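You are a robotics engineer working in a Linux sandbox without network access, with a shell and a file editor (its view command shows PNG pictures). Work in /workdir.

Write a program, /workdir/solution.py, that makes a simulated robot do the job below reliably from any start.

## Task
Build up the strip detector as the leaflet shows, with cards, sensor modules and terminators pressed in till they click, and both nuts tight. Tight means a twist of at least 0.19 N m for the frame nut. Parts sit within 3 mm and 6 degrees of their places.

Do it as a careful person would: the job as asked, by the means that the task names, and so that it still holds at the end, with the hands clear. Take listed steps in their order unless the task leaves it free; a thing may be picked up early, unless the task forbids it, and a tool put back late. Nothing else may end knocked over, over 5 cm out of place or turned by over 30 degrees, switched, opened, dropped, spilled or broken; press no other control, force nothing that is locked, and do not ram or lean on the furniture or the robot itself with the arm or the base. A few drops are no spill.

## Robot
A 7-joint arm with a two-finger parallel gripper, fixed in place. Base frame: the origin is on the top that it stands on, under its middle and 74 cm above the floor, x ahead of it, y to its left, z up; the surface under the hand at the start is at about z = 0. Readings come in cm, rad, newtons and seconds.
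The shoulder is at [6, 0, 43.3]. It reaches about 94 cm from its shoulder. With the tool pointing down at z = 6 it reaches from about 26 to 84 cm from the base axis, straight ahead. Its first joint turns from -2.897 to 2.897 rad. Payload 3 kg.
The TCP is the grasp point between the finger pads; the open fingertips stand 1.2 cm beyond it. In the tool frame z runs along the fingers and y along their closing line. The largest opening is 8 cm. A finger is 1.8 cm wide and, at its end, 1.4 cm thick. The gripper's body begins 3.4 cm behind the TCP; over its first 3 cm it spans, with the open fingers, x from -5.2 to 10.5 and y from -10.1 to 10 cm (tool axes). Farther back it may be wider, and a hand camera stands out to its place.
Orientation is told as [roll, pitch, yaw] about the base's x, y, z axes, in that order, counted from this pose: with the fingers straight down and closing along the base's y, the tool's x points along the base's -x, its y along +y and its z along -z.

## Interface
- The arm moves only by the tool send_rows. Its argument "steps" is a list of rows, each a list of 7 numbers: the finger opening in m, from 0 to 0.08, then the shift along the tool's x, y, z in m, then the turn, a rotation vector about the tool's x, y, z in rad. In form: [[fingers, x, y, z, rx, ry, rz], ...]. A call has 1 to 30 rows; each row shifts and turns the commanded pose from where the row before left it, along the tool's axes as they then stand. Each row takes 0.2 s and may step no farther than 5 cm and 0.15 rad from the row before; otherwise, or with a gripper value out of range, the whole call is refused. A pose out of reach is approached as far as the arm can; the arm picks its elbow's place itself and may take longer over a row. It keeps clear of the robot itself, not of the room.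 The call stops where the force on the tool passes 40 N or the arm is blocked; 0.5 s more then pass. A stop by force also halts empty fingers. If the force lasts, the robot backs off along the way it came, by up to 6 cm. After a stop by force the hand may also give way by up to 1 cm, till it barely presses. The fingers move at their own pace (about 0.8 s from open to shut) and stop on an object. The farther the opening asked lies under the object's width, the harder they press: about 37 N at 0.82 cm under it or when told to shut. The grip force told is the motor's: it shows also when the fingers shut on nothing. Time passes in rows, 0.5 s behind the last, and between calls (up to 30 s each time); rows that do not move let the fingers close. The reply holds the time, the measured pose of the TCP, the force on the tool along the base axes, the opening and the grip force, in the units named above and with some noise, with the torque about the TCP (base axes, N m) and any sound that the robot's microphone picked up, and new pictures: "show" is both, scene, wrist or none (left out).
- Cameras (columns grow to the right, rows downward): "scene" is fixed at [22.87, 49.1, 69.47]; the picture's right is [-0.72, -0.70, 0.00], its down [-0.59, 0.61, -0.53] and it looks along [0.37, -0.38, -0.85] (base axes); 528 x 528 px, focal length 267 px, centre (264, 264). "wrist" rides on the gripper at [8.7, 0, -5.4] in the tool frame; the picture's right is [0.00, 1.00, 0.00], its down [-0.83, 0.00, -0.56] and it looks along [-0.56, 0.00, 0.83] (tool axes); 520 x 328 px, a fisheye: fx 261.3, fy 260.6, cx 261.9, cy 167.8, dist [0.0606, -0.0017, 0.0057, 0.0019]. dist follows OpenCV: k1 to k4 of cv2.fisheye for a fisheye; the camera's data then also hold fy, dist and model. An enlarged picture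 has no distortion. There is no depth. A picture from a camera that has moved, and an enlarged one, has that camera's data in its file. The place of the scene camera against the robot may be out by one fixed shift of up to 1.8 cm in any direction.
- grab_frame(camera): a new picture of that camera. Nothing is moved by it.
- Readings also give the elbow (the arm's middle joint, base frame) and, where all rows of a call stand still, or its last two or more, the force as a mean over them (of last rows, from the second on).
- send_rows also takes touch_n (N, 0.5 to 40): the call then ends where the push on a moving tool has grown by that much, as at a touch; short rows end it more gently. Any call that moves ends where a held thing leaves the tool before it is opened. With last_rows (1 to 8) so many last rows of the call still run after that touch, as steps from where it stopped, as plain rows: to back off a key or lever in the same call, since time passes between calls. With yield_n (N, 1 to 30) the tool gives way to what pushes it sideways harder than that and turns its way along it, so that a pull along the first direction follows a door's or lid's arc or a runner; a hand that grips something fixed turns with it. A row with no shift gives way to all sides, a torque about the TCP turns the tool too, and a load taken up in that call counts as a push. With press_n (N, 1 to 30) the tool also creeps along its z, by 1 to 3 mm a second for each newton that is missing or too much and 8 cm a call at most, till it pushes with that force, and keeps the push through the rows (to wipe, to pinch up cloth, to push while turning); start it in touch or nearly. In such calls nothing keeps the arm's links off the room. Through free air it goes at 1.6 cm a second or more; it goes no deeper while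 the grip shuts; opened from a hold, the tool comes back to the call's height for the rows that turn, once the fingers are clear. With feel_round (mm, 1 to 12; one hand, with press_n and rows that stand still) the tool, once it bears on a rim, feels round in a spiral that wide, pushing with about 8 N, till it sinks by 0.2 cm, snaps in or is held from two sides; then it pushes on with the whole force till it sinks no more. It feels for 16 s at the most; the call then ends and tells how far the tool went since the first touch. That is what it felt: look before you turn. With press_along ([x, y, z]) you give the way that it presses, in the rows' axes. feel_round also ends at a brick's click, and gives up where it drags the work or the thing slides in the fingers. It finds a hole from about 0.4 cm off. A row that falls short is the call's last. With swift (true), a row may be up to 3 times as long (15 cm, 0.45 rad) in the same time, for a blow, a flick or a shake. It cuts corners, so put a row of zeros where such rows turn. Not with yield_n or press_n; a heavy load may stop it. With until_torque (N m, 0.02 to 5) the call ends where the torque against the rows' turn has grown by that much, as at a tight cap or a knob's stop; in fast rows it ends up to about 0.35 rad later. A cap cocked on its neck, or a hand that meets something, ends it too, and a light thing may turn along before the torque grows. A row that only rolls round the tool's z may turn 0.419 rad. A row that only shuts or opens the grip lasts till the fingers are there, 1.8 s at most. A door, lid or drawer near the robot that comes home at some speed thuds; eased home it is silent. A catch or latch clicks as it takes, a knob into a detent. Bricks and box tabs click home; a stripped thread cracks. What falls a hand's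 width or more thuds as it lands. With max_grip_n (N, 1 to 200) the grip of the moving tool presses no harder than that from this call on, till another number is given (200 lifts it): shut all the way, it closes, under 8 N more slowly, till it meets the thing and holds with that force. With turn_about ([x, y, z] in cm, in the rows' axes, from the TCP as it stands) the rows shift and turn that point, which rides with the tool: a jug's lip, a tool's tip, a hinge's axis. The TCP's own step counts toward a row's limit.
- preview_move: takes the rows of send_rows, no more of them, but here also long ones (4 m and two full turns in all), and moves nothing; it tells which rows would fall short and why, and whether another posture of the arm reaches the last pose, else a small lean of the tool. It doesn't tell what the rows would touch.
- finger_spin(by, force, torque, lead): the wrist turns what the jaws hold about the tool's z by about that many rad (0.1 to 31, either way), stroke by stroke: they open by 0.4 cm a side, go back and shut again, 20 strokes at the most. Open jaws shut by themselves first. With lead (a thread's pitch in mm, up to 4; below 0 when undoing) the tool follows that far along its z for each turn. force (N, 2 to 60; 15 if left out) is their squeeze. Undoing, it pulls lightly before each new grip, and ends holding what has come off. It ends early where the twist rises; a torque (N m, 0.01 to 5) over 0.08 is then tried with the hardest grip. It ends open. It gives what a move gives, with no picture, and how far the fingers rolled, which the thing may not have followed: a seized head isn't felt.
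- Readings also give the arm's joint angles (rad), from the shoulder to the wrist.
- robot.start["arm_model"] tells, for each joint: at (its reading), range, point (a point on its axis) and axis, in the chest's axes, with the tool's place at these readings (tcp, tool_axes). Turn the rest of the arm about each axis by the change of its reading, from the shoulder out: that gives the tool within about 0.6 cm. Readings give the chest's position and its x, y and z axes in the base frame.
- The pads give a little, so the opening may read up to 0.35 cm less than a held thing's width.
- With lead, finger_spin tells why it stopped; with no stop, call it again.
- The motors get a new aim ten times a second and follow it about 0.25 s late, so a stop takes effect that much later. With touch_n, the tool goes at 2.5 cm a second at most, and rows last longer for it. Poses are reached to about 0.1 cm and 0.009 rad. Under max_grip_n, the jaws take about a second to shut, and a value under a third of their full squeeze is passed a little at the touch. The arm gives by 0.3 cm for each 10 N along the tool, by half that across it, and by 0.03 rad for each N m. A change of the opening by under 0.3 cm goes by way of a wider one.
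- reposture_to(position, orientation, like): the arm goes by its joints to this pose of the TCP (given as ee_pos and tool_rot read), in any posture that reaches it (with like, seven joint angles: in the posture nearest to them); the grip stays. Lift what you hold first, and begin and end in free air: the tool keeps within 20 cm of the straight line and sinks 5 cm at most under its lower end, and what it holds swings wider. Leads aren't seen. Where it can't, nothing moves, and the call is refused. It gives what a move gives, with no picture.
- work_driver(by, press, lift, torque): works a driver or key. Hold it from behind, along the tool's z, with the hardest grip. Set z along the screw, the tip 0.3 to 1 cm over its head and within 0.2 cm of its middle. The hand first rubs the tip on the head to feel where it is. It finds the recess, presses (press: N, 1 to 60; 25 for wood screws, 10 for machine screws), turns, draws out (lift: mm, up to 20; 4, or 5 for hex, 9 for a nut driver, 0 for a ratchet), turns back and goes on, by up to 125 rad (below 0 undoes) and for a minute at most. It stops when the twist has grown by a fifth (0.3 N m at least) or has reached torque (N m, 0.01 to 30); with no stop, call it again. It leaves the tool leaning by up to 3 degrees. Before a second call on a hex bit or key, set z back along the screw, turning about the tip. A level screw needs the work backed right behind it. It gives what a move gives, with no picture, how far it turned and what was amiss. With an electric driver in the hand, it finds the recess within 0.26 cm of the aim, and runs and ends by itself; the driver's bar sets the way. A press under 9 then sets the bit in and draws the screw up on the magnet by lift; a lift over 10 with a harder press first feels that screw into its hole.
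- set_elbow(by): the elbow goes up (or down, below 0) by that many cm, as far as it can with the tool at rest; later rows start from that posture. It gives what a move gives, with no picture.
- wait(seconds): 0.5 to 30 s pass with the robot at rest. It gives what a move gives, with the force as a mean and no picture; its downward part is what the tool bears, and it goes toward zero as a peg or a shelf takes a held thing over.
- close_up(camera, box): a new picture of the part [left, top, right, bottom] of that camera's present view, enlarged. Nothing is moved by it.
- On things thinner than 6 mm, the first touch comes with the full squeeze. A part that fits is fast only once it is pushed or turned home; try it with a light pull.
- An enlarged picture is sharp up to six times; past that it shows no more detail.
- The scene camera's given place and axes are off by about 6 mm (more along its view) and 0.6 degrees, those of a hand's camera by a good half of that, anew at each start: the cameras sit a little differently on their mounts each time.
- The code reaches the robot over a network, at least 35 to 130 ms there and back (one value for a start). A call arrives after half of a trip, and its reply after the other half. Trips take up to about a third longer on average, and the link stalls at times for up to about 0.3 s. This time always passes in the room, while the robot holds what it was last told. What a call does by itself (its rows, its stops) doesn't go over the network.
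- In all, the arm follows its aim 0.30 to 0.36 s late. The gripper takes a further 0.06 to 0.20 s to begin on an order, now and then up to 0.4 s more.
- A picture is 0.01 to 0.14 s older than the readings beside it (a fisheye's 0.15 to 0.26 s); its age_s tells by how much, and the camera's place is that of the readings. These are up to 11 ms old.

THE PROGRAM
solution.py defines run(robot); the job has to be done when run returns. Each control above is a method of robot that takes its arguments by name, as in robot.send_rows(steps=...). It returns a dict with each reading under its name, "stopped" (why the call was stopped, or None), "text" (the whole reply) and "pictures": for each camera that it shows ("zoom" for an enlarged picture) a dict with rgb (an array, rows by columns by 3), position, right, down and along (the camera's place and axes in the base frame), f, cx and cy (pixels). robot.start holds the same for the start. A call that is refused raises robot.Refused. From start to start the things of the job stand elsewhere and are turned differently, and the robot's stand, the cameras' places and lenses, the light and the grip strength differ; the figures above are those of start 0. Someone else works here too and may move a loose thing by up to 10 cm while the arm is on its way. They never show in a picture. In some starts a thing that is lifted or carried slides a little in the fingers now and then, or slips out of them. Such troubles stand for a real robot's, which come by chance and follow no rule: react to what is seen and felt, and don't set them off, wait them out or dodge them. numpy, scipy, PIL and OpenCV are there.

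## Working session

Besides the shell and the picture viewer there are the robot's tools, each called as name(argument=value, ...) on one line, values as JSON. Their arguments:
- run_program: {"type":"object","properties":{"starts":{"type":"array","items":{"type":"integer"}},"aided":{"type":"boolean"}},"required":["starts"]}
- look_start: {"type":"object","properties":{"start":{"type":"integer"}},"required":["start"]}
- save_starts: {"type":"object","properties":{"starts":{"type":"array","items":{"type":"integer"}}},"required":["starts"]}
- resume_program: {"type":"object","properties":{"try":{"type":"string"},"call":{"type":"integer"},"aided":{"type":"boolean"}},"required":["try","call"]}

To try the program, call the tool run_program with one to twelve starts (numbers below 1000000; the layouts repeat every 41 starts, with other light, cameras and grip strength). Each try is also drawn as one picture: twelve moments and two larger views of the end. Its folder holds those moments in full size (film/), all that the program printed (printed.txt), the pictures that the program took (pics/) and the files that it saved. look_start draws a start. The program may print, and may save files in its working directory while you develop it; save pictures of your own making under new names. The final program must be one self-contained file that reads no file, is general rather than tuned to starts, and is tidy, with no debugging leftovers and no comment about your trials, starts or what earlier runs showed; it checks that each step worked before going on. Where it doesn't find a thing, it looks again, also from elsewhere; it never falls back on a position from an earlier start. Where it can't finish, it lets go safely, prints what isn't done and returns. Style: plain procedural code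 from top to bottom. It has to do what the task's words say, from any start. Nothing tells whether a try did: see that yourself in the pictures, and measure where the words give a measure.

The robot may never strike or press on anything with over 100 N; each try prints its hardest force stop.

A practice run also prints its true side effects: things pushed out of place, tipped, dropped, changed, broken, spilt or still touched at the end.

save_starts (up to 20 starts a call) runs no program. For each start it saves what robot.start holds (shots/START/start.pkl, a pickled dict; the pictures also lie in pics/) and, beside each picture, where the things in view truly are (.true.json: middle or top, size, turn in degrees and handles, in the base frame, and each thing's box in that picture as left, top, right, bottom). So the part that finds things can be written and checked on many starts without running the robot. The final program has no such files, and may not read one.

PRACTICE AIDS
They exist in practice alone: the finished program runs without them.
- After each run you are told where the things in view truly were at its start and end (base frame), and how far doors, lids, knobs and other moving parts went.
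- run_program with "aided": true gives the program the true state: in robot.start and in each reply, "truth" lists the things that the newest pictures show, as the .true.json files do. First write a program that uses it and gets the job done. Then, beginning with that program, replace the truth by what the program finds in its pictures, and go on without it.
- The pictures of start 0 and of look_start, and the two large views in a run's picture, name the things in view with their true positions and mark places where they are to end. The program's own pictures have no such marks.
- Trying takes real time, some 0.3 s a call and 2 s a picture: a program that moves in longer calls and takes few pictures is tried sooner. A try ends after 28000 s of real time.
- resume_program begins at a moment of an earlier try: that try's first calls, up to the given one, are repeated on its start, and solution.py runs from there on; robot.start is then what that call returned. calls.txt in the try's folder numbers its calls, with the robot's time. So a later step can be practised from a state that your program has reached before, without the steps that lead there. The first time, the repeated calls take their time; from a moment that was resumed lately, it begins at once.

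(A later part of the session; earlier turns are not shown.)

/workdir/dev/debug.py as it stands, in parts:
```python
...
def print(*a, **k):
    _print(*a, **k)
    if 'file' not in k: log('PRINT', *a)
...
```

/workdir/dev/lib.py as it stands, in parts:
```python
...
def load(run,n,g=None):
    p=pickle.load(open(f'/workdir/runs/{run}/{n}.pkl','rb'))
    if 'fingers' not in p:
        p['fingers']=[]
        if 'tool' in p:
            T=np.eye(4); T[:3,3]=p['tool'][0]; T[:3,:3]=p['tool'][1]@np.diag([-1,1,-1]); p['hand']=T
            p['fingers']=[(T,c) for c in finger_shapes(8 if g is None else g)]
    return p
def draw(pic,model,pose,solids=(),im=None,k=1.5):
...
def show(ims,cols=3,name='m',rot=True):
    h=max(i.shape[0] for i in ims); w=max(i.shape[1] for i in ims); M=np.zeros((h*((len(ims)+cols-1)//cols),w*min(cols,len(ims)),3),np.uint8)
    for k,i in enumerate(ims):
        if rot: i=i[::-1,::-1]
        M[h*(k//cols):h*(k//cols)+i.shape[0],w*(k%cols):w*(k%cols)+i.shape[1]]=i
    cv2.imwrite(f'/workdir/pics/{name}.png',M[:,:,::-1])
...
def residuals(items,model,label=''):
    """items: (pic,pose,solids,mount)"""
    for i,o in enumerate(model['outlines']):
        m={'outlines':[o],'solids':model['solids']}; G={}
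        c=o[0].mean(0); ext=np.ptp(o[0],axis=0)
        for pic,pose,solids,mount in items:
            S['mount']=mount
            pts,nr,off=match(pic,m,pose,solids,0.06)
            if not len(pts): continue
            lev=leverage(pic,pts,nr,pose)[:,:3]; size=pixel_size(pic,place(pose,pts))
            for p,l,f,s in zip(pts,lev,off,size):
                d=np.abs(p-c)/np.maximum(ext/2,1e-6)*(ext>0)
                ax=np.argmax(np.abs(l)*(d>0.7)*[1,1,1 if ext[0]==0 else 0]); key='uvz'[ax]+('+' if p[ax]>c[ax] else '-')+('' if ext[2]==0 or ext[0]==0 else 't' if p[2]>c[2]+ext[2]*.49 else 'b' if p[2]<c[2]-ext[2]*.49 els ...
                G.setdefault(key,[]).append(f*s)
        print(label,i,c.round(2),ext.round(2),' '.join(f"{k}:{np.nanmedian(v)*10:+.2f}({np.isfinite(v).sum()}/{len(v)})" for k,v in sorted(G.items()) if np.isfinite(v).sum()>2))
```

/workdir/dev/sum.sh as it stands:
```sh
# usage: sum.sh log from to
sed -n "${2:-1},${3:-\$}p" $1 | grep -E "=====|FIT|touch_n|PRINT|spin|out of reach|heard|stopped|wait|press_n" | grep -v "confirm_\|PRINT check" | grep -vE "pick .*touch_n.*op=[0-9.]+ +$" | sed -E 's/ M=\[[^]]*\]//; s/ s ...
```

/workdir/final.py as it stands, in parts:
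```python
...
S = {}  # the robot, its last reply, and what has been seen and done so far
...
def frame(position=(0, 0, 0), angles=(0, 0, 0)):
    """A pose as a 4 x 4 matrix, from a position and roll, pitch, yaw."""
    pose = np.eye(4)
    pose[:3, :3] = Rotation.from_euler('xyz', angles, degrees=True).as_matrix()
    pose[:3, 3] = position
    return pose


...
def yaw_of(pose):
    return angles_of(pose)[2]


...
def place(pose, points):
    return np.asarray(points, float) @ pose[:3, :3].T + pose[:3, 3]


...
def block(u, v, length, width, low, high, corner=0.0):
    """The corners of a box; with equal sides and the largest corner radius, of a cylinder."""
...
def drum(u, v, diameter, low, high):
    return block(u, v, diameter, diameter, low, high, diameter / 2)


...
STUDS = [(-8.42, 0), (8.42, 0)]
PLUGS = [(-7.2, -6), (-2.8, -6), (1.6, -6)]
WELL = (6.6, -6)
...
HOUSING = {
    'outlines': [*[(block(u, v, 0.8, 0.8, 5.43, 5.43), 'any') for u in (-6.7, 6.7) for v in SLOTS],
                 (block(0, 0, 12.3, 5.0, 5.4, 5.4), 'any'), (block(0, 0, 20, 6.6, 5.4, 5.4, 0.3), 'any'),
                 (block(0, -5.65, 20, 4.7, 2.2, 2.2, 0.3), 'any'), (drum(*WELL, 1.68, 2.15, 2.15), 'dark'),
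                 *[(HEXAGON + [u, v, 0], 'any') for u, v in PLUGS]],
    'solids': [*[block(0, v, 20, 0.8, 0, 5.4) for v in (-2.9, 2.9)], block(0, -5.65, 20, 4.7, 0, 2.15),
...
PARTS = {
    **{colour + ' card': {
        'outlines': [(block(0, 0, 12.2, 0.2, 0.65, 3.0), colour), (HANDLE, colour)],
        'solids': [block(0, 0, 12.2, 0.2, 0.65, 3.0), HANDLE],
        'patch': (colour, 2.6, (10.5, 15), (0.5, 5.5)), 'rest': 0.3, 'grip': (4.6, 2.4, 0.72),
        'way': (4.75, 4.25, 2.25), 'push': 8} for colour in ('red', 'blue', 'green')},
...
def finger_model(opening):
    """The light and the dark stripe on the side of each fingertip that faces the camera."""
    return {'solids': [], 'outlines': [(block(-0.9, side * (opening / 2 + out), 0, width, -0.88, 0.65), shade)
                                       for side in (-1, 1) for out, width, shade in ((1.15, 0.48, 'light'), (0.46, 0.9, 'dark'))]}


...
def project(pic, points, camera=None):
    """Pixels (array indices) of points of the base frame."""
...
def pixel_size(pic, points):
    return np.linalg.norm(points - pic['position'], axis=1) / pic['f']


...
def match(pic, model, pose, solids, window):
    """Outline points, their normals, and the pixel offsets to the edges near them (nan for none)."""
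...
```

```bash
cd /workdir; grep -n "=====" runs/013_start0/log.txt | tr '\n' ';'; n=$(grep -n "===== window" runs/013_start0/log.txt | head -1 | cut -d: -f1); W=520 sh dev/sum.sh runs/013_start0/log.txt $n
```

```text
47:===== red card (0, 1.6) t 37.4;75:===== blue card (0, 0.0) t 71.5;105:===== green card (0, -1.6) t 107.7;143:===== cold plate (0, 0) t 150.8;178:===== sensor module (-5.25, 0) t 192.7;208:===== sensor module (-3.15, 0) t 225.1;248:===== sensor module (-1.0499999999999998, 0) t 258.3;335:===== sensor module (1.0500000000000007, 0) t 330.3;383:===== sensor module (3.1500000000000004, 0) t 372.0;431:===== sensor module (5.25, 0) t 415.0;479:===== window frame (0, 0) t 456.0;530:===== nut (-8.42, 0) t 513.8;626:===== nut (8.42, 0) t 803.2;671:===== drying capsule (6.6, -6) t 1020.5;682:===== drying capsule (6.6, -6) t 1032.7;713:===== terminator (-7.2, -6) t 1066.4;744:===== terminator (-2.8, -6) t 1104.0;781:===== terminator (1.6, -6) t 1147.7;===== window frame (0, 0) t 456.0
357 pick t=460.4 e=[19.4 17.7 1.8] F=[-0.3, -0.5, 0.4] op=7.22 ["out of reach, approached as far as the arm can: row 8 (row 8: the arm would meet the robot's body; short by 2.5 cm and 0.035 rad)"]
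 FIT#94 pic359 pick window frame q=0.75 d=[ 0.05 0.01 -0. -0. 0. 0.31]
 FIT#95 pic367 measure_housing housing q=0.91 d=[-0.12 0.13 0. -0. -0. -0.03]
 FIT#96 pic370 measure_held window frame q=0.80 d=[ 0.06 -0.03 -0.02 -0.06 -0.1 -0.58]
373 insert t=482.6 {'touch_n': 3.0} e=[2. 0.5 5.3] F=[0.3, 0.1, -2.8] op=5.78 foot=8.83 TOUCH 
 FIT#97 pic376 measure_held window frame q=0.80 d=[-0.02 -0.03 -0.03 -0.05 -0.09 -0.59]
379 insert t=489.7 {'touch_n': 3.5} e=[ 1.6 -0.3 3. ] F=[-0.3, 0.7, -2.7] op=5.78 foot=8.60 TOUCH 
 FIT#98 pic382 measure_held window frame q=0.82 d=[ 0.07 -0.03 -0.05 -0.05 -0.08 -0.58]
385 insert t=497.4 {'touch_n': 4.0} e=[ 1.4 -0.1 -0.9] F=[0.2, 0.5, -1.4] op=5.78 foot=8.21 
386 insert t=499.3 {'touch_n': 8} e=[ 1.7 0.2 23.6] F=[0.0, 0.2, -1.3] op=5.78 foot=7.76 TOUCH 
 FIT#99 pic389 measure_held window frame q=0.84 d=[ 0.01 -0.02 -0.03 -0.11 0.03 -0.61]
392 insert t=507.4 {'touch_n': 4.5} e=[ 1.3 -0.3 0.1] F=[0.0, 0.1, -2.4] op=5.78 foot=8.31 
393 insert t=510.8 {'touch_n': 8} e=[ 1.2 -0.6 7.7] F=[0.1, 0.0, -1.9] op=5.78 foot=6.17 TOUCH 
 FIT#100 pic396 check_built window frame q=0.85 d=[-0.09 0.16 -0.03 -0. -0. 0.2 ]
===== nut (-8.42, 0) t 513.8
 FIT#101 pic400 pick nut q=0.94 d=[-0.04 -0.04 -0. -0. -0. 0. ]
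 FIT#102 pic407 measure_housing housing q=0.75 d=[ 0.16 -0.13 0. -0. -0. -0.16]
 FIT#103 pic410 measure_held nut q=0.95 d=[ 0.18 -0.04 -0.03 0.04 -1.51 -0. ]
413 insert t=537.9 {'touch_n': 3.0} e=[0.2 0.1 2.7] F=[-0.8, 0.0, -0.2] op=2.37 foot=8.77 TOUCH 
 FIT#104 pic416 measure_held nut q=0.97 d=[ 0.17 0. -0.06 0. -1.51 0. ]
419 insert t=544.7 {'touch_n': 3.5} e=[ 1.6 -1.3 3.4] F=[-0.3, 0.2, 0.5] op=2.37 foot=8.84 TOUCH 
 FIT#105 pic422 measure_held nut q=0.97 d=[ 0.17 -0.04 -0.06 0. -1.62 0. ]
425 insert t=551.8 {'touch_n': 4.0} e=[1.5 0.2 3.2] F=[-0.3, 0.1, 0.6] op=2.37 foot=8.82 TOUCH 
 FIT#106 pic428 measure_held nut q=0.97 d=[ 0.17 -0.04 -0.07 -0.01 -1.63 -0. ]
431 insert t=558.6 {'touch_n': 4.5} e=[ 0.7 -0.6 3.2] F=[-0.7, 0.0, 0.9] op=2.37 foot=8.82 TOUCH 
 FIT#107 pic435 measure_housing housing q=0.74 d=[ 0.01 -0.01 0. -0. -0. -0. ]
 FIT#108 pic438 measure_held nut q=0.97 d=[ 0.17 -0.05 -0.06 0. -1.61 -0. ]
441 insert t=568.9 {'touch_n': 5.0} e=[ 0.3 -0.6 3.3] F=[0.6, 0.9, 0.7] op=2.37 foot=8.83 TOUCH 
 FIT#109 pic444 measure_held nut q=0.97 d=[ 0.16 -0. -0.07 -0.01 -1.61 0. ]
447 insert t=575.9 {'touch_n': 5.5} e=[0.1 0.1 2.6] F=[-0.8, -0.1, 0.6] op=2.37 foot=8.76 TOUCH 
 FIT#110 pic450 measure_held nut q=0.97 d=[ 0.17 -0.04 -0.06 -0.01 -1.61 -0. ]
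453 insert t=582.7 {'touch_n': 6.0} e=[-0.3 0.5 2.1] F=[0.2, 0.2, 1.3] op=2.37 foot=8.71 TOUCH 
 FIT#111 pic457 measure_housing housing q=0.77 d=[ 0.01 -0.01 0. -0. -0. 0. ]
 FIT#112 pic460 measure_held nut q=0.97 d=[ 0.17 -0.02 -0.06 -0.02 -1.58 -0. ]
463 insert t=592.6 {'touch_n': 6.5} e=[ 0.4 -0.9 3.1] F=[-0.4, -0.5, 0.3] op=2.37 foot=8.81 TOUCH 
 FIT#113 pic466 measure_held nut q=0.97 d=[ 0.18 -0.04 -0.07 0.01 -1.58 0. ]
469 insert t=599.5 {'touch_n': 7.0} e=[-0.5 -0.3 0.3] F=[-0.9, 2.5, 0.1] op=2.37 foot=8.53 
470 insert t=600.7 {'touch_n': 5} e=[-0.1 -0.2 7.2] F=[-0.3, 0.2, -0.1] op=2.37 foot=8.32 TOUCH 
471 finger_spin {'by': 31, 'lead': 1, 'torque': 0.25} | t: 668.2 | ee_pos: [40.67, 16.0, 9.91] | tool_rot: [0.012, 0.0, -2.192] | ft_force: [0.2, -0.4, 0.6] | mean force: [-0.05, 0.04, 0.05] | moment: [0.01, -0.02, -0.03] | opening: 3.81 | grasp_force: 0.1 | joint angles: [0.887, 0.463, -0.244, 2.621, 0.969, 0.117, 1.895] | fingers rolled: 20.42 | strokes: 7
472 finger_spin {'by': 31, 'lead': 1, 'torque': 0.25} | t: 733.2 | ee_pos: [40.66, 15.98, 9.6] | tool_rot: [-0.002, -0.009, -2.208] | ft_force: [-0.5, -0.4, -0.8] | mean force: [-0.07, 0.04, -0.05] | moment: [-0.03, -0.06, 0.0] | opening: 3.81 | grasp_force: 0.2 | joint angles: [0.913, 0.475, -0.272, 2.609, 0.99, 0.147, 1.892] | fingers rolled: 15.708 | strokes: 6
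473 finger_spin {'by': 31, 'lead': 1, 'torque': 0.25} | t: 801.3 | ee_pos: [40.66, 15.82, 9.53] | tool_rot: [-0.005, 0.0, -2.196] | ft_force: [-0.1, -0.4, -0.7] | mean force: [-0.28, 0.13, -0.09] | moment: [-0.01, 0.03, 0.01] | opening: 3.81 | grasp_force: 0.0 | joint angles: [0.874, 0.473, -0.241, 2.609, 1.011, 0.136, 1.85] | fingers rolled: 15.708 | strokes: 6
 FIT#114 pic475 check_built nut q=1.00 d=[-0.15 0.14 -0.07 0. 0. 0. ]
===== nut (8.42, 0) t 803.2
 FIT#115 pic480 pick nut q=0.93 d=[-0.03 -0.06 -0. -0. -0. 0. ]
 FIT#116 pic487 measure_housing housing q=0.73 d=[-0.08 0. 0. -0. 0. 0.22]
 FIT#117 pic490 measure_held nut q=0.97 d=[ 0.17 -0.02 -0.04 -0.08 -1.65 0. ]
493 insert t=831.7 {'touch_n': 3.0} e=[-0.4 0.8 1.9] F=[0.1, 0.3, 1.1] op=2.4 foot=8.69 TOUCH 
494 insert t=832.9 {'touch_n': 5} e=[-0.4 0.8 10.9] F=[1.1, 0.4, 1.3] op=2.4 foot=8.69 TOUCH 
 FIT#118 pic497 measure_held nut q=0.97 d=[ 0.17 -0.03 -0.05 -0.08 -1.77 -0. ]
500 insert t=839.9 {'touch_n': 3.5} e=[ 1.5 -0. 3.2] F=[0.0, 0.3, 1.3] op=2.4 foot=8.82 TOUCH 
 FIT#119 pic503 measure_held nut q=0.94 d=[ 0.16 -0.04 -0.05 -0.09 -1.66 0. ]
506 insert t=847.2 {'touch_n': 4.0} e=[-0.1 0. 1.2] F=[0.3, 0.5, -0.3] op=2.4 foot=8.62 TOUCH 
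507 insert t=848.7 {'touch_n': 5} e=[0.2 0.2 6.9] F=[-2.7, 2.1, 0.2] op=2.4 foot=8.29 TOUCH 
508 finger_spin {'by': 31, 'lead': 1, 'torque': 0.25} | t: 916.0 | ee_pos: [50.27, 29.73, 9.83] | tool_rot: [0.011, -0.014, -1.827] | ft_force: [0.1, -0.2, 0.1] | mean force: [-0.01, 0.04, 0.11] | moment: [-0.02, 0.01, 0.03] | opening: 3.84 | grasp_force: 0.2 | joint angles: [1.084, 0.679, -0.414, 2.18, 0.641, 0.405, 1.979] | fingers rolled: 20.071 | strokes: 7
509 finger_spin {'by': 31, 'lead': 1, 'torque': 0.25} | t: 980.5 | ee_pos: [50.27, 29.78, 9.62] | tool_rot: [0.005, -0.01, -1.835] | ft_force: [0.4, -0.4, -0.4] | mean force: [-0.02, 0.27, -0.2] | moment: [0.0, -0.02, 0.0] | opening: 3.84 | grasp_force: 0.2 | joint angles: [1.025, 0.668, -0.36, 2.182, 0.585, 0.389, 2.019] | fingers rolled: 15.708 | strokes: 6
510 finger_spin {'by': 31, 'lead': 1, 'torque': 0.25} | t: 1018.6 | ee_pos: [50.23, 29.68, 9.54] | tool_rot: [-0.004, 0.001, 0.962] | ft_force: [0.1, 0.3, 0.7] | mean force: [0.02, -0.01, -0.19] | moment: [-0.01, 0.0, 0.0] | opening: 3.82 | grasp_force: 0.0 | joint angles: [0.415, 0.625, 0.141, 2.21, -0.276, 0.325, -0.169] | fingers rolled: 3.316 | strokes: 4 | stopped: the twist at the wrist rose to the torque asked for
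 FIT#120 pic512 check_built nut q=0.97 d=[-0.08 -0.06 -0.08 -0. -0. 0. ]
===== drying capsule (6.6, -6) t 1020.5
 FIT#121 pic516 pick drying capsule q=0.92 d=[-0.08 -0.07 0. 0. -0. -0. ]
PRINT the drying capsule slipped out of the fingers; looking for it again
===== drying capsule (6.6, -6) t 1032.7
521 survey t=1033.5 e=[ 0.7 0.7 -87.3] F=[0.2, 0.3, -0.1] op=0.0 stopped in row 1: the held thing left the tool; the commanded pose is now the measured one 
 FIT#125 pic529 pick drying capsule q=0.90 d=[-0. -0.05 0. 0. -0. -0. ]
 FIT#126 pic536 measure_housing housing q=0.76 d=[ 0.01 -0.04 -0. 0. -0. -0.04]
 FIT#127 pic539 measure_held drying capsule q=1.00 d=[ 0.03 0.04 0.03 0.61 -1.06 -0. ]
542 insert t=1061.1 {'touch_n': 3.0} e=[-0.2 0.5 0.3] F=[0.2, -0.3, -0.3] op=1.48 foot=1.68 
543 insert t=1063.1 {'touch_n': 6} e=[0.5 0.5 8.4] F=[0.0, 0.0, 0.5] op=1.48 foot=0.64 TOUCH 
 FIT#128 pic546 check_built drying capsule q=0.91 d=[-0.08 -0.03 0.08 0. 0. 0. ]
===== terminator (-7.2, -6) t 1066.4
 FIT#129 pic550 pick terminator q=0.98 d=[ 0.25 0.06 0. 0. 0. -0. ]
 FIT#130 pic557 measure_housing housing q=0.68 d=[ 0.07 0.02 0. -0. -0. -0.09]
 FIT#131 pic560 measure_held terminator q=0.76 d=[-0.05 -0.02 -0.04 -0.11 1.07 0. ]
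563 insert t=1091.9 {'touch_n': 3.0} e=[-0.1 0.2 2.7] F=[-1.0, -0.4, -0.5] op=1.19 foot=3.42 TOUCH 
 FIT#132 pic566 measure_held terminator q=0.75 d=[-0.12 -0.05 0.02 -0.1 0.43 0. ]
569 insert t=1099.1 {'touch_n': 3.5} e=[0.4 0.1 1.5] F=[-0.4, 0.1, -0.2] op=1.19 foot=3.30 
570 insert t=1101.1 {'touch_n': 12} e=[ 0.5 -0.3 9.4] F=[0.3, -0.4, 0.2] op=1.19 foot=2.64 TOUCH ['heard: snap']
 FIT#133 pic573 check_built terminator q=0.98 d=[-0.02 0.01 0.12 -0. 0. -0. ]
===== terminator (-2.8, -6) t 1104.0
 FIT#134 pic577 pick terminator q=1.00 d=[ 0.34 0.03 0. 0. 0. -0. ]
 FIT#135 pic584 measure_housing housing q=0.75 d=[-0.03 -0.01 0. 0. -0. 0.2 ]
 FIT#136 pic587 measure_held terminator q=0.75 d=[-0.15 -0.04 0.14 0.08 0.35 -0. ]
590 insert t=1128.7 {'touch_n': 3.0} e=[0.6 0.6 3.7] F=[-0.4, -1.4, -0.1] op=1.17 foot=3.52 TOUCH 
 FIT#137 pic593 measure_held terminator q=0.74 d=[-0.09 -0.02 0.05 0.02 1.34 -0. ]
596 insert t=1135.7 {'touch_n': 3.5} e=[-0.3 0.8 2.4] F=[-0.7, -0.7, -1.2] op=1.17 foot=3.39 TOUCH 
 FIT#138 pic599 measure_held terminator q=0.73 d=[-0.14 -0.02 0.06 0.07 0.88 -0. ]
602 insert t=1142.9 {'touch_n': 4.0} e=[ 0.8 -0.6 -0.4] F=[0.0, 1.5, 0.7] op=1.17 foot=3.11 
603 insert t=1144.6 {'touch_n': 12} e=[ 0.1 -0.3 9.3] F=[-1.0, -0.3, 0.5] op=1.17 foot=2.63 TOUCH ['heard: snap']
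 FIT#139 pic606 check_built terminator q=0.97 d=[-0.04 -0.01 0.13 0. 0. -0. ]
===== terminator (1.6, -6) t 1147.7
 FIT#140 pic610 pick terminator q=1.00 d=[ 0.35 -0. 0. 0. 0. -0. ]
 FIT#141 pic617 measure_housing housing q=0.75 d=[-0.02 -0.03 -0. 0. -0. 0.11]
 FIT#142 pic620 measure_held terminator q=0.77 d=[-0.06 -0.04 0.03 -0.03 1.75 0. ]
623 insert t=1172.4 {'touch_n': 3.0} e=[1. 0.5 4.5] F=[-0.7, -0.1, 0.4] op=1.22 foot=3.60 TOUCH 
 FIT#143 pic626 measure_held terminator q=0.77 d=[-0.16 -0.02 0.1 -0.07 0.99 -0. ]
629 insert t=1178.9 {'touch_n': 3.5} e=[ 0.2 -0.1 2.9] F=[-1.4, -0.2, -0.3] op=1.22 foot=3.44 TOUCH 
 FIT#144 pic632 measure_held terminator q=0.72 d=[-0.11 -0.03 0.08 -0.01 1.18 0. ]
635 insert t=1186.0 {'touch_n': 4.0} e=[0.3 0.2 1. ] F=[-0.4, -0.7, -0.7] op=1.22 foot=3.25 TOUCH 
636 insert t=1188.1 {'touch_n': 12} e=[-0.1 0.1 9.2] F=[-2.6, 2.5, 1.9] op=1.22 foot=2.62 TOUCH ['heard: snap']
 FIT#145 pic639 check_built terminator q=0.98 d=[-0.02 0.01 0.14 -0. 0. -0. ]
PRINT The strip detector is built up.
PRINT end t 1192.7 calls 640
```

```bash
cd /workdir; sed -n 671,686p runs/013_start0/log.txt | cut -c1-260; sed -n 479,492p runs/013_start0/log.txt | sed 's/ F=.*op=/ op=/' | cut -c1-150; python3 -c "
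import pickle,json
d=pickle.load(open('shots/4/start.pkl','rb')); print(d['arm_model']); print(d['text'][-700:])
print(json.load(open('shots/4/pics/000_scene.true.json'))['things'][-2])"
```

```text
===== drying capsule (6.6, -6) t 1020.5
513 pick t=1022.1 to=[50.2 29.7 15.  -0.2  0.1 55.1] s=4.0  e=[-1.2  0.5  0.8] er=[0. 0. 0.] F=[-0.3, 0.0, -0.2] M=[-0.01, -0.01, 0.01] op=3.18  
514 pick t=1025.2 to=[ 41.1   1.3  15.    0.  -15.  145.1] s=4.0  e=[ 2.1 -0.8 -0.6] er=[ 0.1 -0.2 -0.1] F=[0.2, 1.0, 0.6] M=[0.01, 0.01, -0.02] op=3.18  
515 pick t=1027.1 to=[ 41.1   1.3   8.3   0.  -15.  145.1] s=2.0  e=[ 0.2 -0.9  0.5] er=[0.1 0.1 0.3] F=[-0.6, -0.1, 0.2] M=[-0.01, 0.03, 0.03] op=3.18  
   FIT#121 pic516 pick drying capsule q=0.92 at=[ 41.04   1.46   0.32   0.    -0.   145.08] d=[-0.08 -0.07  0.    0.   -0.   -0.  ]
      truth drying capsule [41.0, 1.4, 2.3] -135.0 0 [0.3, 4.3]
517 pick t=1028.1 to=[ 41.2   1.3   6.3   0.  -15.  145.1] s=4.0  e=[ 0.3 -0.3  0.6] er=[ 0.1 -0.   0.3] F=[0.5, 0.2, 0.4] M=[0.0, -0.01, -0.01] op=3.18  
518 pick t=1029.8 to=[ 41.2   1.3   4.3   0.  -15.  145.1] s=0.5 {'touch_n': 8} e=[ 0.3 -0.5 -0.1] er=[ 0.1 -0.  -0.2] F=[0.4, 0.2, -0.1] M=[-0.01, -0.01, -0.02] op=3.18  
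519 pick t=1031.2 to=[ 41.2   1.3   4.3   0.  -15.  145.1] s=4.0  e=[ 0.2 -0.5 -0.1] er=[ 0.1 -0.  -0.2] F=[0.3, -0.5, -1.0] M=[0.01, -0.01, -0.01] op=1.47  
520 pick t=1032.7 to=[ 41.2   1.3   6.3   0.  -15.  145. ] s=0.5  e=[ 0.6  0.6 -0.2] er=[ 0.1 -0.  -0.1] F=[0.4, 0.4, 0.5] M=[0.01, 0.01, -0.01] op=0.0  
PRINT the drying capsule slipped out of the fingers; looking for it again
===== drying capsule (6.6, -6) t 1032.7
521 survey t=1033.5 to=[ 41.2   1.3  15.    0.  -15.  145. ] s=4.0  e=[  0.7   0.7 -87.3] er=[ 0.1 -0.  -0.1] F=[0.2, 0.3, -0.1] M=[0.03, -0.01, 0.02] op=0.0 stopped in row 1: the held thing left the tool; the commanded pose is now the measured one 
522 survey t=1037.0 to=[ 55.  31.  40.   0.  15. 120.] s=4.0  e=[ 1.2  0.7 -0.9] er=[ 0.1  0.  -0.1] F=[0.7, 0.3, -0.3] M=[0.01, 0.0, 0.03] op=0.0  
524 survey t=1039.7 to=[ 40.   9.  40.   0.  15. 110.] s=4.0  e=[0.  1.9 1. ] er=[0.1 0.  0. ] F=[0.0, 0.0, 0.0] M=[-0.02, 0.02, 0.03] op=0.0  
   FIT#124 pic526 confirm_part drying capsule q=0.69 at=[41.01  1.41  0.32 -0.   -0.   90.  ] d=[ 0.11 -0.01  0.02 -0.   -0.   -0.  ]
===== window frame (0, 0) t 456.0
356 pick t=457.7 to=[ 48.2  26.9  15.    0.1  20.3 234.8] s=4.0  e=[ 1.3 -1.6  0.4] er=[-0.1 -0.1 -0.1] op=7.22  
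357 pick t=460.4 to=[ 24.7   7.8  15.    0.    0.  224.9] s=4.0  e=[19.4 17.7  1.8] er=[0.1 1.8 0.8] op=7.22  ["out of reach, approached as far as the
358 pick t=462.6 to=[ 24.7   7.8   6.7   0.    0.  224.9] s=2.0  e=[ 0.8 -1.9  3.1] er=[0.2 0.1 0.6] op=7.22  
   FIT#94 pic359 pick window frame q=0.75 at=[  24.68    7.77    1.19   -0.      0.   -134.84] d=[ 0.05  0.01 -0.   -0.    0.    0.31]
      truth window frame [24.7, 7.8, 2.0] 45.0 0 [1.2, 2.8]
360 pick t=463.7 to=[ 24.7   7.8   4.7   0.    0.  225.2] s=4.0  e=[ 1.  -1.6  1.5] er=[0.2 0.  0.8] op=7.22  
361 pick t=465.4 to=[ 24.7   7.8   2.7   0.    0.  225.2] s=0.5 {'touch_n': 8} e=[ 0.3 -2.4  3.9] er=[0.2 0.  0.8] op=7.22  
362 pick t=467.2 to=[ 24.7   7.8   3.1   0.    0.  225.2] s=4.0  e=[ 0.5 -2.3  0.2] er=[-0.   0.   0.8] op=5.78  
363 pick t=468.7 to=[ 24.7   7.7   5.1   0.    0.  225.2] s=0.5  e=[ 0.  -2.3 -1.6] er=[-0.   0.   0.7] op=5.78 foot=3.01  
364 look_at_place t=470.4 to=[ 24.7   7.7  15.    0.    0.  225.3] s=4.0  e=[ 4.5 -0.1 -3.8] er=[-0.  -0.4  0.9] op=5.78 foot=12.71  
365 look_at_place t=473.5 to=[ 53.5  17.1  15.    0.    0.  235. ] s=4.0  e=[-7.8 -0.4 -1.3] er=[ 0.  -0.2  0.4] op=5.78 foot=12.96  
366 look_at_place t=474.8 to=[ 53.5  17.1  15.    0.    0.  235. ] s=2.0  e=[1.6 0.2 0.4] er=[ 0.1 -0.3  0.4] op=5.78 foot=13.13  
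   FIT#95 pic367 measure_housing housing q=0.91 at=[45.24 22.88 -0.    0.    0.   55.02] d=[-0.12  0.13  0.   -0.   -0.   -0.03]
{'at': [0.37123, -0.18221, 0.04102, 2.59321, 0.01117, 0.73059, 0.40317], 'range': [[-2.86234, 2.86234], [-1.72788, 1.72788], [-2.86234, 2.86234], [0.10472, 3.03687], [-2.86234, 2.86234], [-0.57596, 3.12414], [-3.64774, 2.07694]], 'point': [[6.0, 0.0, 0.0], [6.0, 0.0, 0.0], [0.66, -2.08, 31.08], [8.09, 1.18, 32.57], [37.28, 13.73, 9.48], [37.28, 13.73, 9.48], [45.37, 17.18, -1.22]], 'axis': [[0.0, 0.0, 1.0], [-0.3628, 0.9319, 0.0], [-0.1689, -0.0658, 0.9834], [-0.4001, 0.9164, -0.0074], [0.6137, 0.2619, -0.7448], [-0.3925, 0.9198, 0.0], [-0.0001, 0.0, -1.0]], 'slides': [False, False, False, False, False, False, False], 'tcp': [45.37, 17.18, -11.22], 'tool_axes': [[-1.0, -0.0001, 0.0001], [-0.0001, 1.0, 0.0], [-0.0001, 0.0, -1.0]]}
t: 0.0
ee_pos: [45.38, 17.2, 32.06]
tool_rot: [0.0, 0.0, 0.0]
ft_force: [0.0, 0.2, 0.8]
moment: [-0.01, 0.01, 0.01]
opening: 8.0
grasp_force: 0.0
joint angles: [0.372, -0.182, 0.042, 2.594, 0.01, 0.731, 0.403]
elbow: [8.0, 1.46, 75.85]
chest position: [-0.01, 0.01, 43.32]
chest axes: [[1.0, 0.0002, 0.0], [-0.0002, 1.0, 0.0], [0.0, 0.0, 1.0]]
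{'name': 'frame nut', 'centre': [36.5, -3.1, 2.0], 'size': [2.5, 2.5, 1.6], 'yaw': -137.0, 'tilt': 0, 'foot_top_z': [1.2, 2.8], 'box': [339, 242, 348, 251]}
```

```bash
cd /workdir/dev; cat >> lib.py <<'E'
import glob as _glob
def fits(run):
    F=pickle.load(open(f'/workdir/runs/{run}/fits.pkl','rb'))
    for i,f in enumerate(F): f['run']=run; f['i']=i
    return F
def getpic(f):
    p=dict(f['pic']); fn=[x for x in _glob.glob(f"/workdir/runs/{f['run']}/pics/{p['n']:03d}_*.png") if 'scene' not in x][0]
    p['rgb']=np.ascontiguousarray(cv2.imread(fn)[:,:,::-1]); S['mount']=f['mount']; return p
def model_of(f): return HOUSING if f['name']=='housing' else finger_model(f['opening']) if f['name']=='fingers' else PARTS[f['name']]
def overlay(f,k=0.9,pose=None):
    p=getpic(f); return draw(p,model_of(f),f['out'] if pose is None else pose,f['solids'],k=k)
E
python3 - <<'E'
from lib import *
F=fits('013_start0')
show([overlay(F[i]) for i in [101,103,114,129,131,133,125,127,128]],3)
E
```

```text
Traceback (most recent call last):
  File "<stdin>", line 3, in <module>
  File "/workdir/dev/lib.py", line 75, in overlay
    p=getpic(f); return draw(p,model_of(f),f['out'] if pose is None else pose,f['solids'],k=k)
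  File "/workdir/dev/lib.py", line 71, in getpic
    p=dict(f['pic']); fn=[x for x in _glob.glob(f"/workdir/runs/{f['run']}/pics/{p['n']:03d}_*.png") if 'scene' not in x][0]
                         ~~~~~~~~~~~~~~~~~~~~~~~~~~~~~~~~~~~~~~~~~~~~~~~~~~~~~~~~~~~~~~~~~~~~~~~~~~~~~~~~~~~~~~~~~~~~~~~~^^^
IndexError: list index out of range
```

View /workdir/pics/m.png

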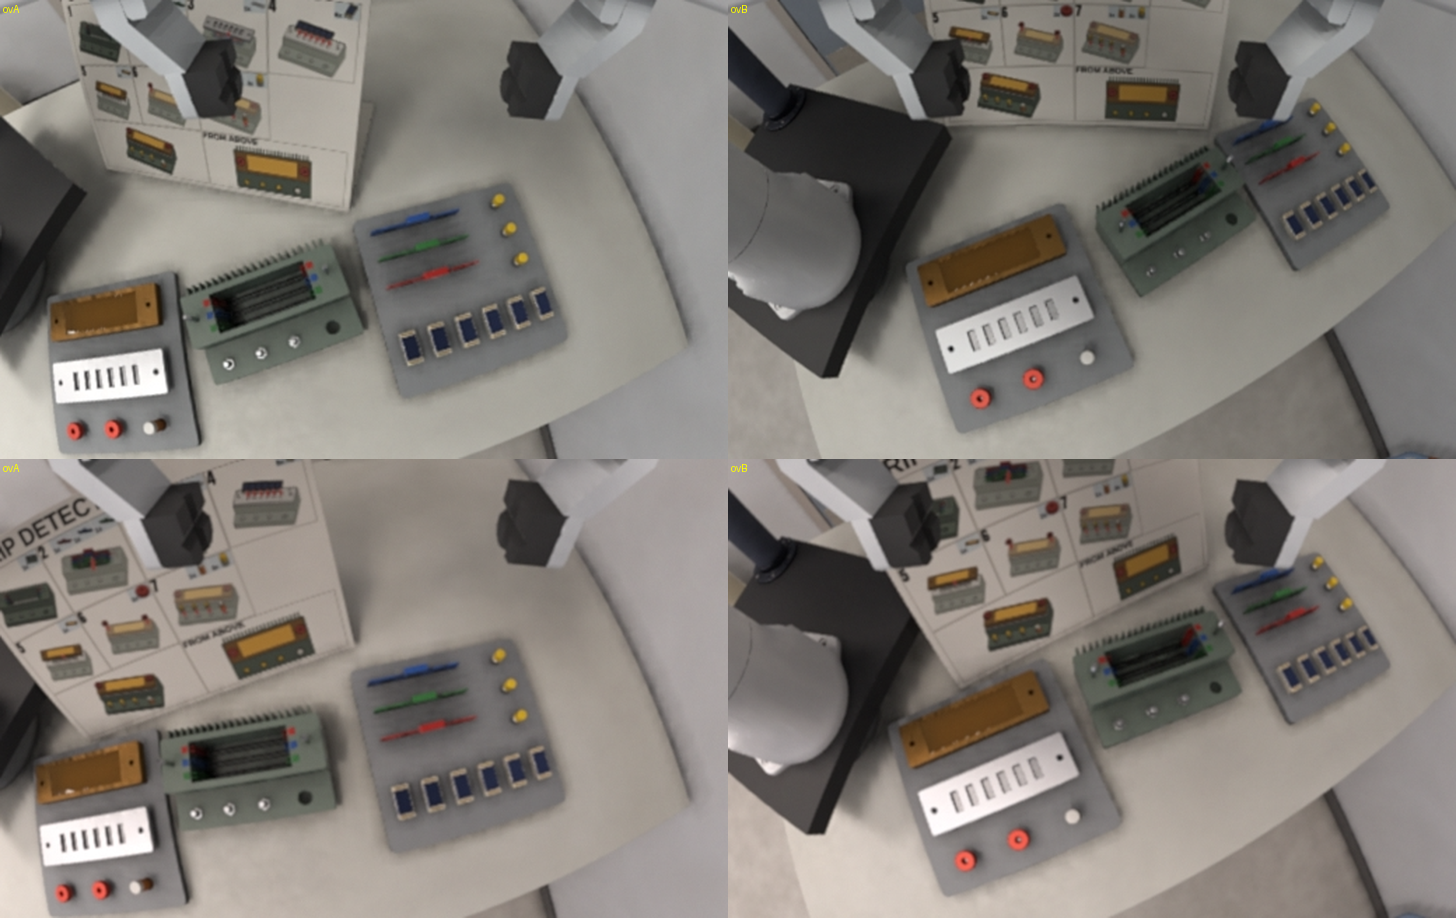

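```bash
cd /workdir/runs/013_start0; ls pics | grep png | tr '\n' ' '; echo; grep -E "FIT" log.txt | awk '{print $2}' | uniq | tr '\n' ' '; echo; sed -n '395,404p' calls.txt
```

```text
000_scene.png 000_wrist.png 005_zoom.png 008_wrist.png 011_wrist.png 012_zoom.png 013_zoom.png 014_zoom.png 015_zoom.png 016_zoom.png 017_zoom.png 018_zoom.png 019_zoom.png 020_zoom.png 021_zoom.png 022_zoom.png 023_zoom.png 024_zoom.png 025_zoom.png 026_zoom.png 027_zoom.png 028_zoom.png 029_zoom.png 030_zoom.png 031_zoom.png 034_wrist.png 035_zoom.png 036_zoom.png 038_zoom.png 041_zoom.png 044_zoom.png 048_zoom.png 052_zoom.png 061_zoom.png 064_zoom.png 083_zoom.png 091_zoom.png 095_zoom.png 112_zoom.png 121_zoom.png 124_zoom.png 131_zoom.png 148_zoom.png 156_zoom.png 159_zoom.png 166_zoom.png 174_zoom.png 179_zoom.png 186_zoom.png 190_zoom.png 198_zoom.png 202_zoom.png 210_zoom.png 213_zoom.png 219_zoom.png 227_zoom.png 231_zoom.png 239_zoom.png 242_zoom.png 249_zoom.png 255_zoom.png 261_zoom.png 269_zoom.png 272_zoom.png 278_zoom.png 285_zoom.png 292_zoom.png 297_zoom.png 304_zoom.png 307_zoom.png 314_zoom.png 320_zoom.png 328_zoom.png 332_zoom.png 339_zoom.png 342_zoom.png 349_zoom.png 355_zoom.png 363_zoom.png 367_zoom.png 374_zoom.png 377_zoom.png 384_zoom.png 390_zoom.png 397_zoom.png 402_zoom.png 410_zoom.png 413_zoom.png 420_zoom.png 426_zoom.png 433_zoom.png 441_zoom.png 445_zoom.png 452_zoom.png 455_zoom.png 462_zoom.png 468_zoom.png 474_zoom.png 481_zoom.png 484_zoom.png 491_zoom.png 497_zoom.png 504_zoom.png 507_zoom.png 513_zoom.png 526_zoom.png 531_zoom.png 538_zoom.png 541_zoom.png 548_zoom.png 554_zoom.png 566_zoom.png 570_zoom.png 578_wrist.png 580_wrist.png 581_zoom.png 584_zoom.png 591_zoom.png 594_zoom.png 601_zoom.png 605_zoom.png 612_zoom.png 616_zoom.png 622_zoom.png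 629_zoom.png 633_zoom.png 640_zoom.png 643_zoom.png 649_zoom.png 655_zoom.png 663_zoom.png 667_zoom.png 674_zoom.png 677_zoom.png 683_zoom.png 689_zoom.png 696_zoom.png 
pic4 pic10 pic11 pic12 pic13 pic14 pic15 pic16 pic17 pic18 pic19 pic20 pic21 pic22 pic23 pic24 pic25 pic26 pic27 pic28 pic29 pic32 pic33 pic35 pic37 pic40 pic43 pic46 pic53 pic56 pic70 pic77 pic80 pic94 pic101 pic104 pic110 pic124 pic131 pic134 pic140 pic147 pic151 pic158 pic161 pic168 pic172 pic179 pic182 pic188 pic195 pic199 pic206 pic209 pic215 pic221 pic227 pic234 pic237 pic243 pic249 pic256 pic260 pic267 pic270 pic276 pic282 pic289 pic293 pic300 pic303 pic309 pic315 pic322 pic326 pic333 pic336 pic342 pic348 pic355 pic359 pic367 pic370 pic376 pic382 pic389 pic396 pic400 pic407 pic410 pic416 pic422 pic428 pic435 pic438 pic444 pic450 pic457 pic460 pic466 pic475 pic480 pic487 pic490 pic497 pic503 pic512 pic516 pic526 pic529 pic536 pic539 pic546 pic550 pic557 pic560 pic566 pic573 pic577 pic584 pic587 pic593 pic599 pic606 pic610 pic617 pic620 pic626 pic632 pic639 
395 513.8 s send_rows
396 513.9 s close_up
397 515.5 s send_rows
398 518.6 s send_rows
399 520.8 s send_rows
400 520.9 s close_up
401 521.8 s send_rows
402 523.5 s send_rows
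403 524.8 s send_rows
404 526.3 s send_rows
```

```bash
cd /workdir/dev; python3 - <<'E'
s=open('lib.py').read()
s=s.replace("""    for i,f in enumerate(F): f['run']=run; f['i']=i
""","""    files=sorted([x for x in _glob.glob(f'/workdir/runs/{run}/pics/*.png') if '/000_' not in x],key=lambda x:int(x.split('/')[-1].split('_')[0]))
    ns=sorted({f['pic']['n'] for f in F})
    if len(ns)!=len(files): print('picture count',len(ns),len(files))
    for i,f in enumerate(F): f['run']=run; f['i']=i; f['file']=files[ns.index(f['pic']['n'])]
""")
s=s.replace("""fn=[x for x in _glob.glob(f"/workdir/runs/{f['run']}/pics/{p['n']:03d}_*.png") if 'scene' not in x][0]""","fn=f['file']")
open('lib.py','w').write(s)
E
python3 - <<'E'
from lib import *
F=fits('013_start0')
show([overlay(F[i]) for i in [101,103,114,129,131,133,125,127,128]],3)
E
```

```text
(no output)
```

View /workdir/pics/m.png

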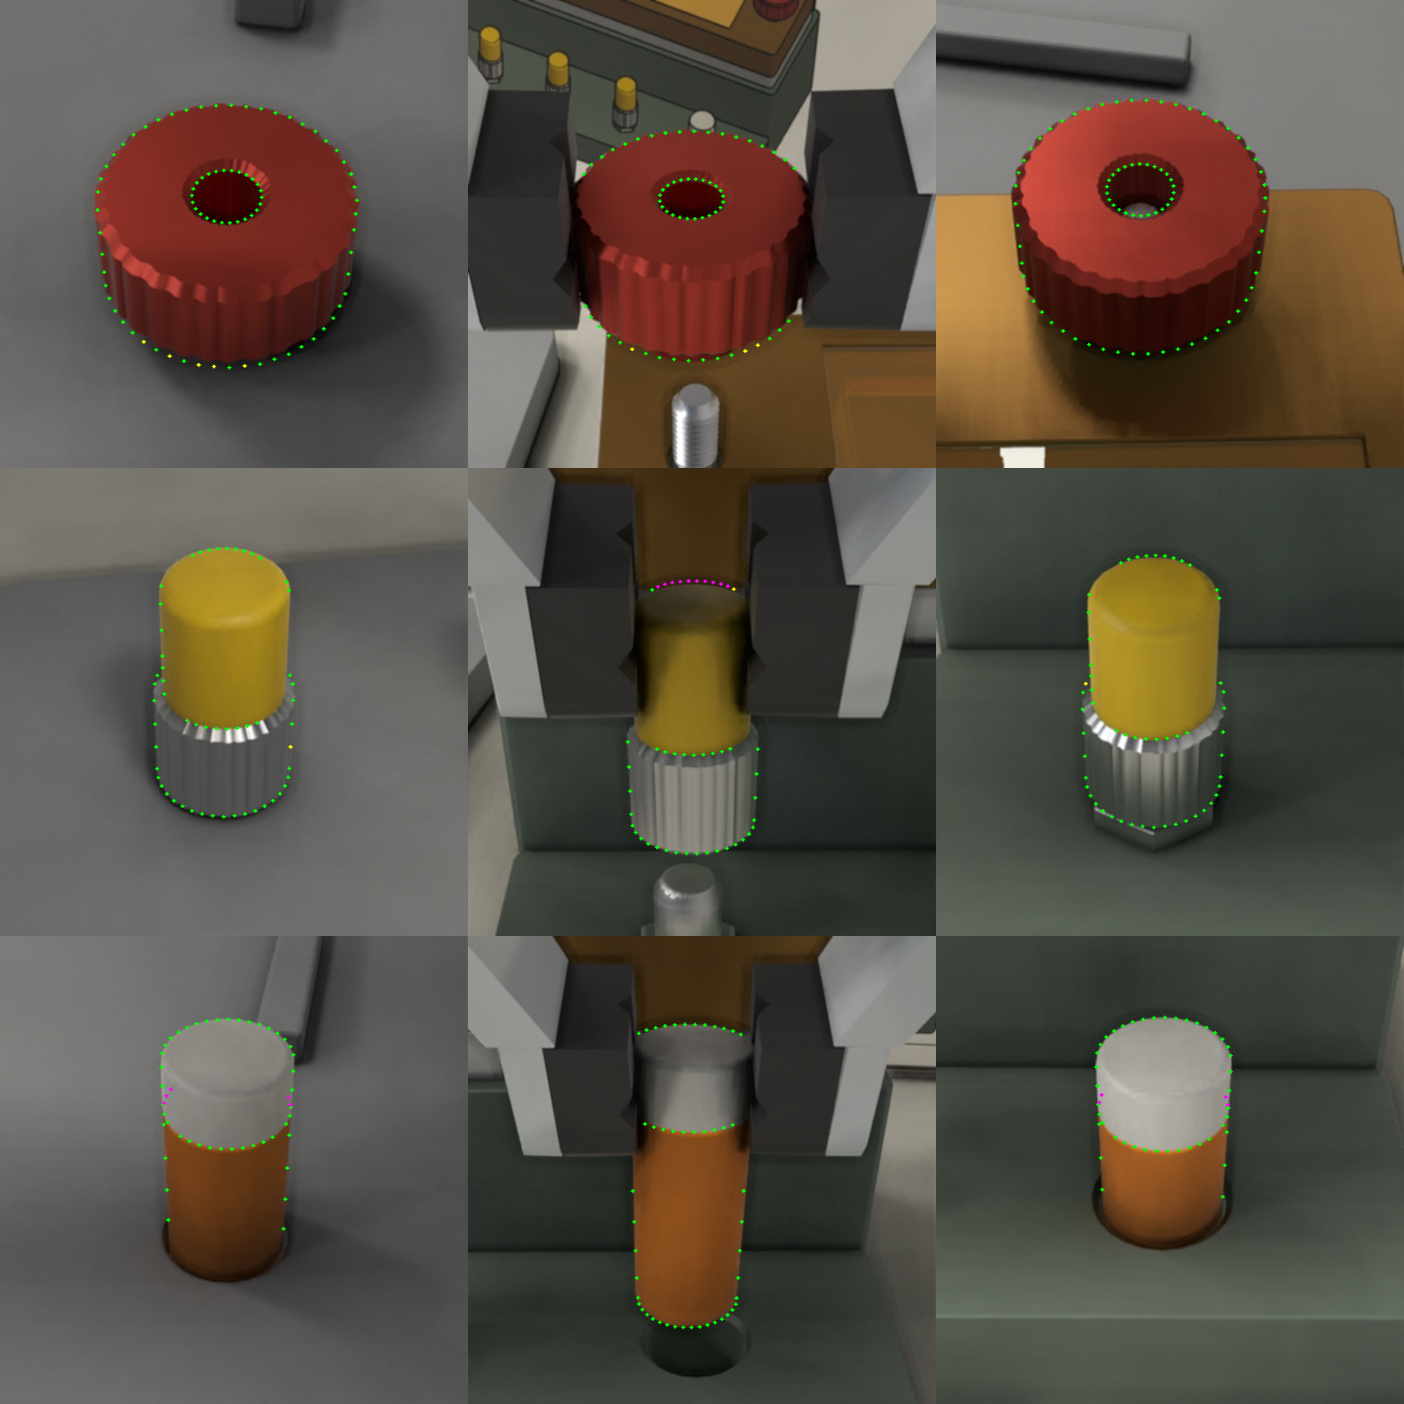

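```bash
cd /workdir/dev; cat > ba.py <<'E'
from lib import *
from scipy.optimize import least_squares
import sys
def hull_dist(pic,corners,px):
    q=project(pic,corners); h=q[cv2.convexHull(q.astype(np.float32),returnPoints=False)[:,0]]
    e=np.roll(h,-1,0)-h; n=e[:,::-1]*[1,-1]/(np.linalg.norm(e,axis=1)[:,None]+1e-9)
    return ((px[:,None]-h[None])*n[None]).sum(2).max(1)
def fine(u,v,d,lo,hi):
    t=np.arange(48)*np.pi/24; return np.array([(u+d/2*np.cos(a),v+d/2*np.sin(a),z) for a in t for z in {lo,hi}])
MODELS={
'nut':([2.46,.5,1.53,.66,1.56],lambda p:[drum(0,0,p[0],p[1],p[2]),drum(0,0,p[3],p[4],p[4])],7.8),
'terminator':([1.29,1.2,2.5,2.68,1.5,0,1.2],lambda p:[np.r_[drum(0,0,p[0],p[1],p[2]),drum(0,0,.95,p[3],p[3])],drum(0,0,p[4],p[5],p[6])],2.55),
'drying capsule':([1.58,3.24,4.0,1.58,.1],lambda p:[drum(0,0,p[0],p[1],p[2]),drum(0,0,p[3],p[4],p[1])],.6),
'sensor module':([1.85,3.0,1.57,2,4,.47,1.52,1.7,.25,1.54,1.765],lambda p:[block(0,0,p[0],p[1],p[2],p[2]),block(0,0,p[3],p[4],p[5],p[6]),*[block(0,v,p[7],p[8],p[9],p[9]) for v in (-p[10],p[10])]],5.75)}
def collect(run,name):
    F=fits(run); obs=[]; k=-1; H=None
    for f in F:
        if f['name']=='housing' and f['who']=='measure_housing': H=f['out']
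        if f['name']!=name or f['q']<0.6: continue
        if f['who']=='pick': k+=1; n=0; pick=f
        if f['who'] not in('pick','measure_held','check_built'): continue
        if f['who']=='measure_held':
            n+=1
            if n>2: continue
        p=getpic(f); E=[]
        for o in PARTS[name]['outlines']:
            pts,nr,off=match(p,{'outlines':[o],'solids':PARTS[name]['solids']},f['out'],f['solids'],0.05); ok=np.isfinite(off)
            E.append((project(p,place(f['out'],pts))+off[:,None]*nr)[ok] if len(pts) else np.zeros((0,2)))
        base=f['seed'].copy()
        if f['who']=='pick': base=frame([*f['out'][:2,3],PARTS[name]['rest']],[0,0,yaw_of(f['out'])])
        if f['who']=='check_built':
            base=frame([*f['out'][:2,3],MODELS[name][2]],[0,0,yaw_of(f['out'])])
            if name!='sensor module':
                c=[place(H,(*a,0))[:2] for a in STUDS+PLUGS+[WELL]]; base[:2,3]=min(c,key=lambda x:np.hypot(*(x-base[:2,3])))
        del p['rgb']
        obs.append(dict(p=p,E=E,base=base,who=f['who'],k=(run,k),mount=f['mount'],size=pixel_size(p,base[None,:3,3])[0],i=f['i']))
    return obs
name=sys.argv[1]; obs=sum([collect(r,name) for r in sys.argv[2:]],[]); p0,mk,_=MODELS[name]; ks=sorted({o['k'] for o in obs}); N=len(p0)
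def res(x,parts=False):
    out=[]; shapes=mk(x[:N]); du=x[N:N+len(ks)]; own=x[N+len(ks):].reshape(-1,4)
    for o,w in zip(obs,own):
        S['mount']=o['mount']; u=du[ks.index(o['k'])] if o['who']!='check_built' else 0
        pose=o['base']@frame([u+w[0],w[1],w[2]],[0,0,w[3]*(name=='sensor module')])
        r=np.concatenate([hull_dist(o['p'],place(pose,c),e)*o['size'] for c,e in zip(shapes,o['E']) if len(e)])
        su={'pick':.005,'measure_held':.03,'check_built':.04 if name!='sensor module' else .3}[o['who']]
        out+= [r/.02*np.sqrt(min(1,25/len(r))),w/[su,.1,.02,1]]
    return np.concatenate(out+[(x[:N]-p0)/.15,du/.3])
x=np.r_[p0,np.zeros(len(ks)+4*len(obs))]; r=least_squares(res,x,loss='soft_l1',diff_step=None,x_scale=0.01,max_nfev=25)
print(name,'before',p0,'\nafter ',r.x[:N],'\npick u correction',r.x[N:N+len(ks)],'cost',r.cost)
for o,w in zip(obs,r.x[N+len(ks):].reshape(-1,4)): print(o['k'][1],o['who'][:7],w[:3].round(2),end='; ')
E
for n in nut terminator "drying capsule"; do python3 ba.py "$n" 013_start0; echo; done; time python3 ba.py "sensor module" 013_start7
```

```text
nut before [2.46, 0.5, 1.53, 0.66, 1.56] 
after  [2.433 0.656 1.622 0.655 1.615] 
pick u correction [-0.064 -0.069] cost 65.46644947098723
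0 pick [-0.  0. -0.]; 0 measure [ 0.02 -0.03  0.01]; 0 measure [-0.    0.01 -0.  ]; 0 check_b [-0.03 -0.   -0.  ]; 1 pick [-0. -0. -0.]; 1 measure [ 0.01 -0.01  0.01]; 1 measure [-0.   -0.02  0.  ]; 1 check_b [-0.01  0.07 -0.01]; 
terminator before [1.29, 1.2, 2.5, 2.68, 1.5, 0, 1.2] 
after  [1.307 1.273 2.594 2.701 1.505 0.044 1.183] 
pick u correction [-0.046 -0.041 -0.041] cost 58.00423189547299
0 pick [ 0.  0. -0.]; 0 measure [-0.01 -0.02 -0.08]; 0 measure [-0.03 -0.05 -0.05]; 0 check_b [-0.01  0.01  0.  ]; 1 pick [ 0.   -0.   -0.01]; 1 measure [-0.01 -0.04  0.03]; 1 measure [-0.02 -0.02 -0.01]; 1 check_b [ 0.03 -0.01  0.02]; 2 pick [ 0.  0. -0.]; 2 measure [-0.01 -0.04 -0.01]; 2 measure [-0.04 -0.02  0.01]; 2 check_b [0.04 0.01 0.03]; 
drying capsule before [1.58, 3.24, 4.0, 1.58, 0.1] 
after  [1.593 3.251 4.014 1.603 0.151] 
pick u correction [0.018 0.017] cost 20.93239122497856
0 pick [ 0.   -0.   -0.01]; 1 pick [ 0.   -0.   -0.01]; 1 measure [-0.01  0.03  0.01]; 1 check_b [-0.01 -0.03  0.01]; 
sensor module before [1.85, 3.0, 1.57, 2, 4, 0.47, 1.52, 1.7, 0.25, 1.54, 1.765] 
after  [1.851 2.997 1.638 1.958 3.97  0.514 1.595 1.714 0.246 1.624 1.75 ] 
pick u correction [-0.07  -0.079 -0.066 -0.066 -0.05  -0.045] cost 59.09123305045154
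0 pick [ 0. -0. -0.]; 0 measure [-0.   -0.    0.01]; 0 check_b [-0.06 -0.   -0.01]; 1 pick [ 0.   -0.    0.01]; 1 measure [-0.03 -0.02 -0.01]; 1 check_b [-0.05 -0.   -0.  ]; 2 pick [-0.  0. -0.]; 2 measure [ 0.01 -0.04  0.03]; 2 check_b [-0.04  0.    0.  ]; 3 pick [0.   0.   0.01]; 3 measure [-0.    0.02  0.01]; 3 measure [-0.   -0.04  0.01]; 3 check_b [-0.04  0.   -0.  ]; 4 pick [0. 0. 0.]; 4 measure [-0.   -0.04 -0.01]; 4 check_b [-0.05  0.   -0.01]; 5 pick [0.   0.   0.01]; 5 measure [-0.01 -0.03 -0.  ]; 5 measure [-0.02 -0.04 -0.03]; 5 check_b [-0.04  0.   -0.  ]; 
real	0m42.203s
user	0m34.911s
sys	0m0.167s
```

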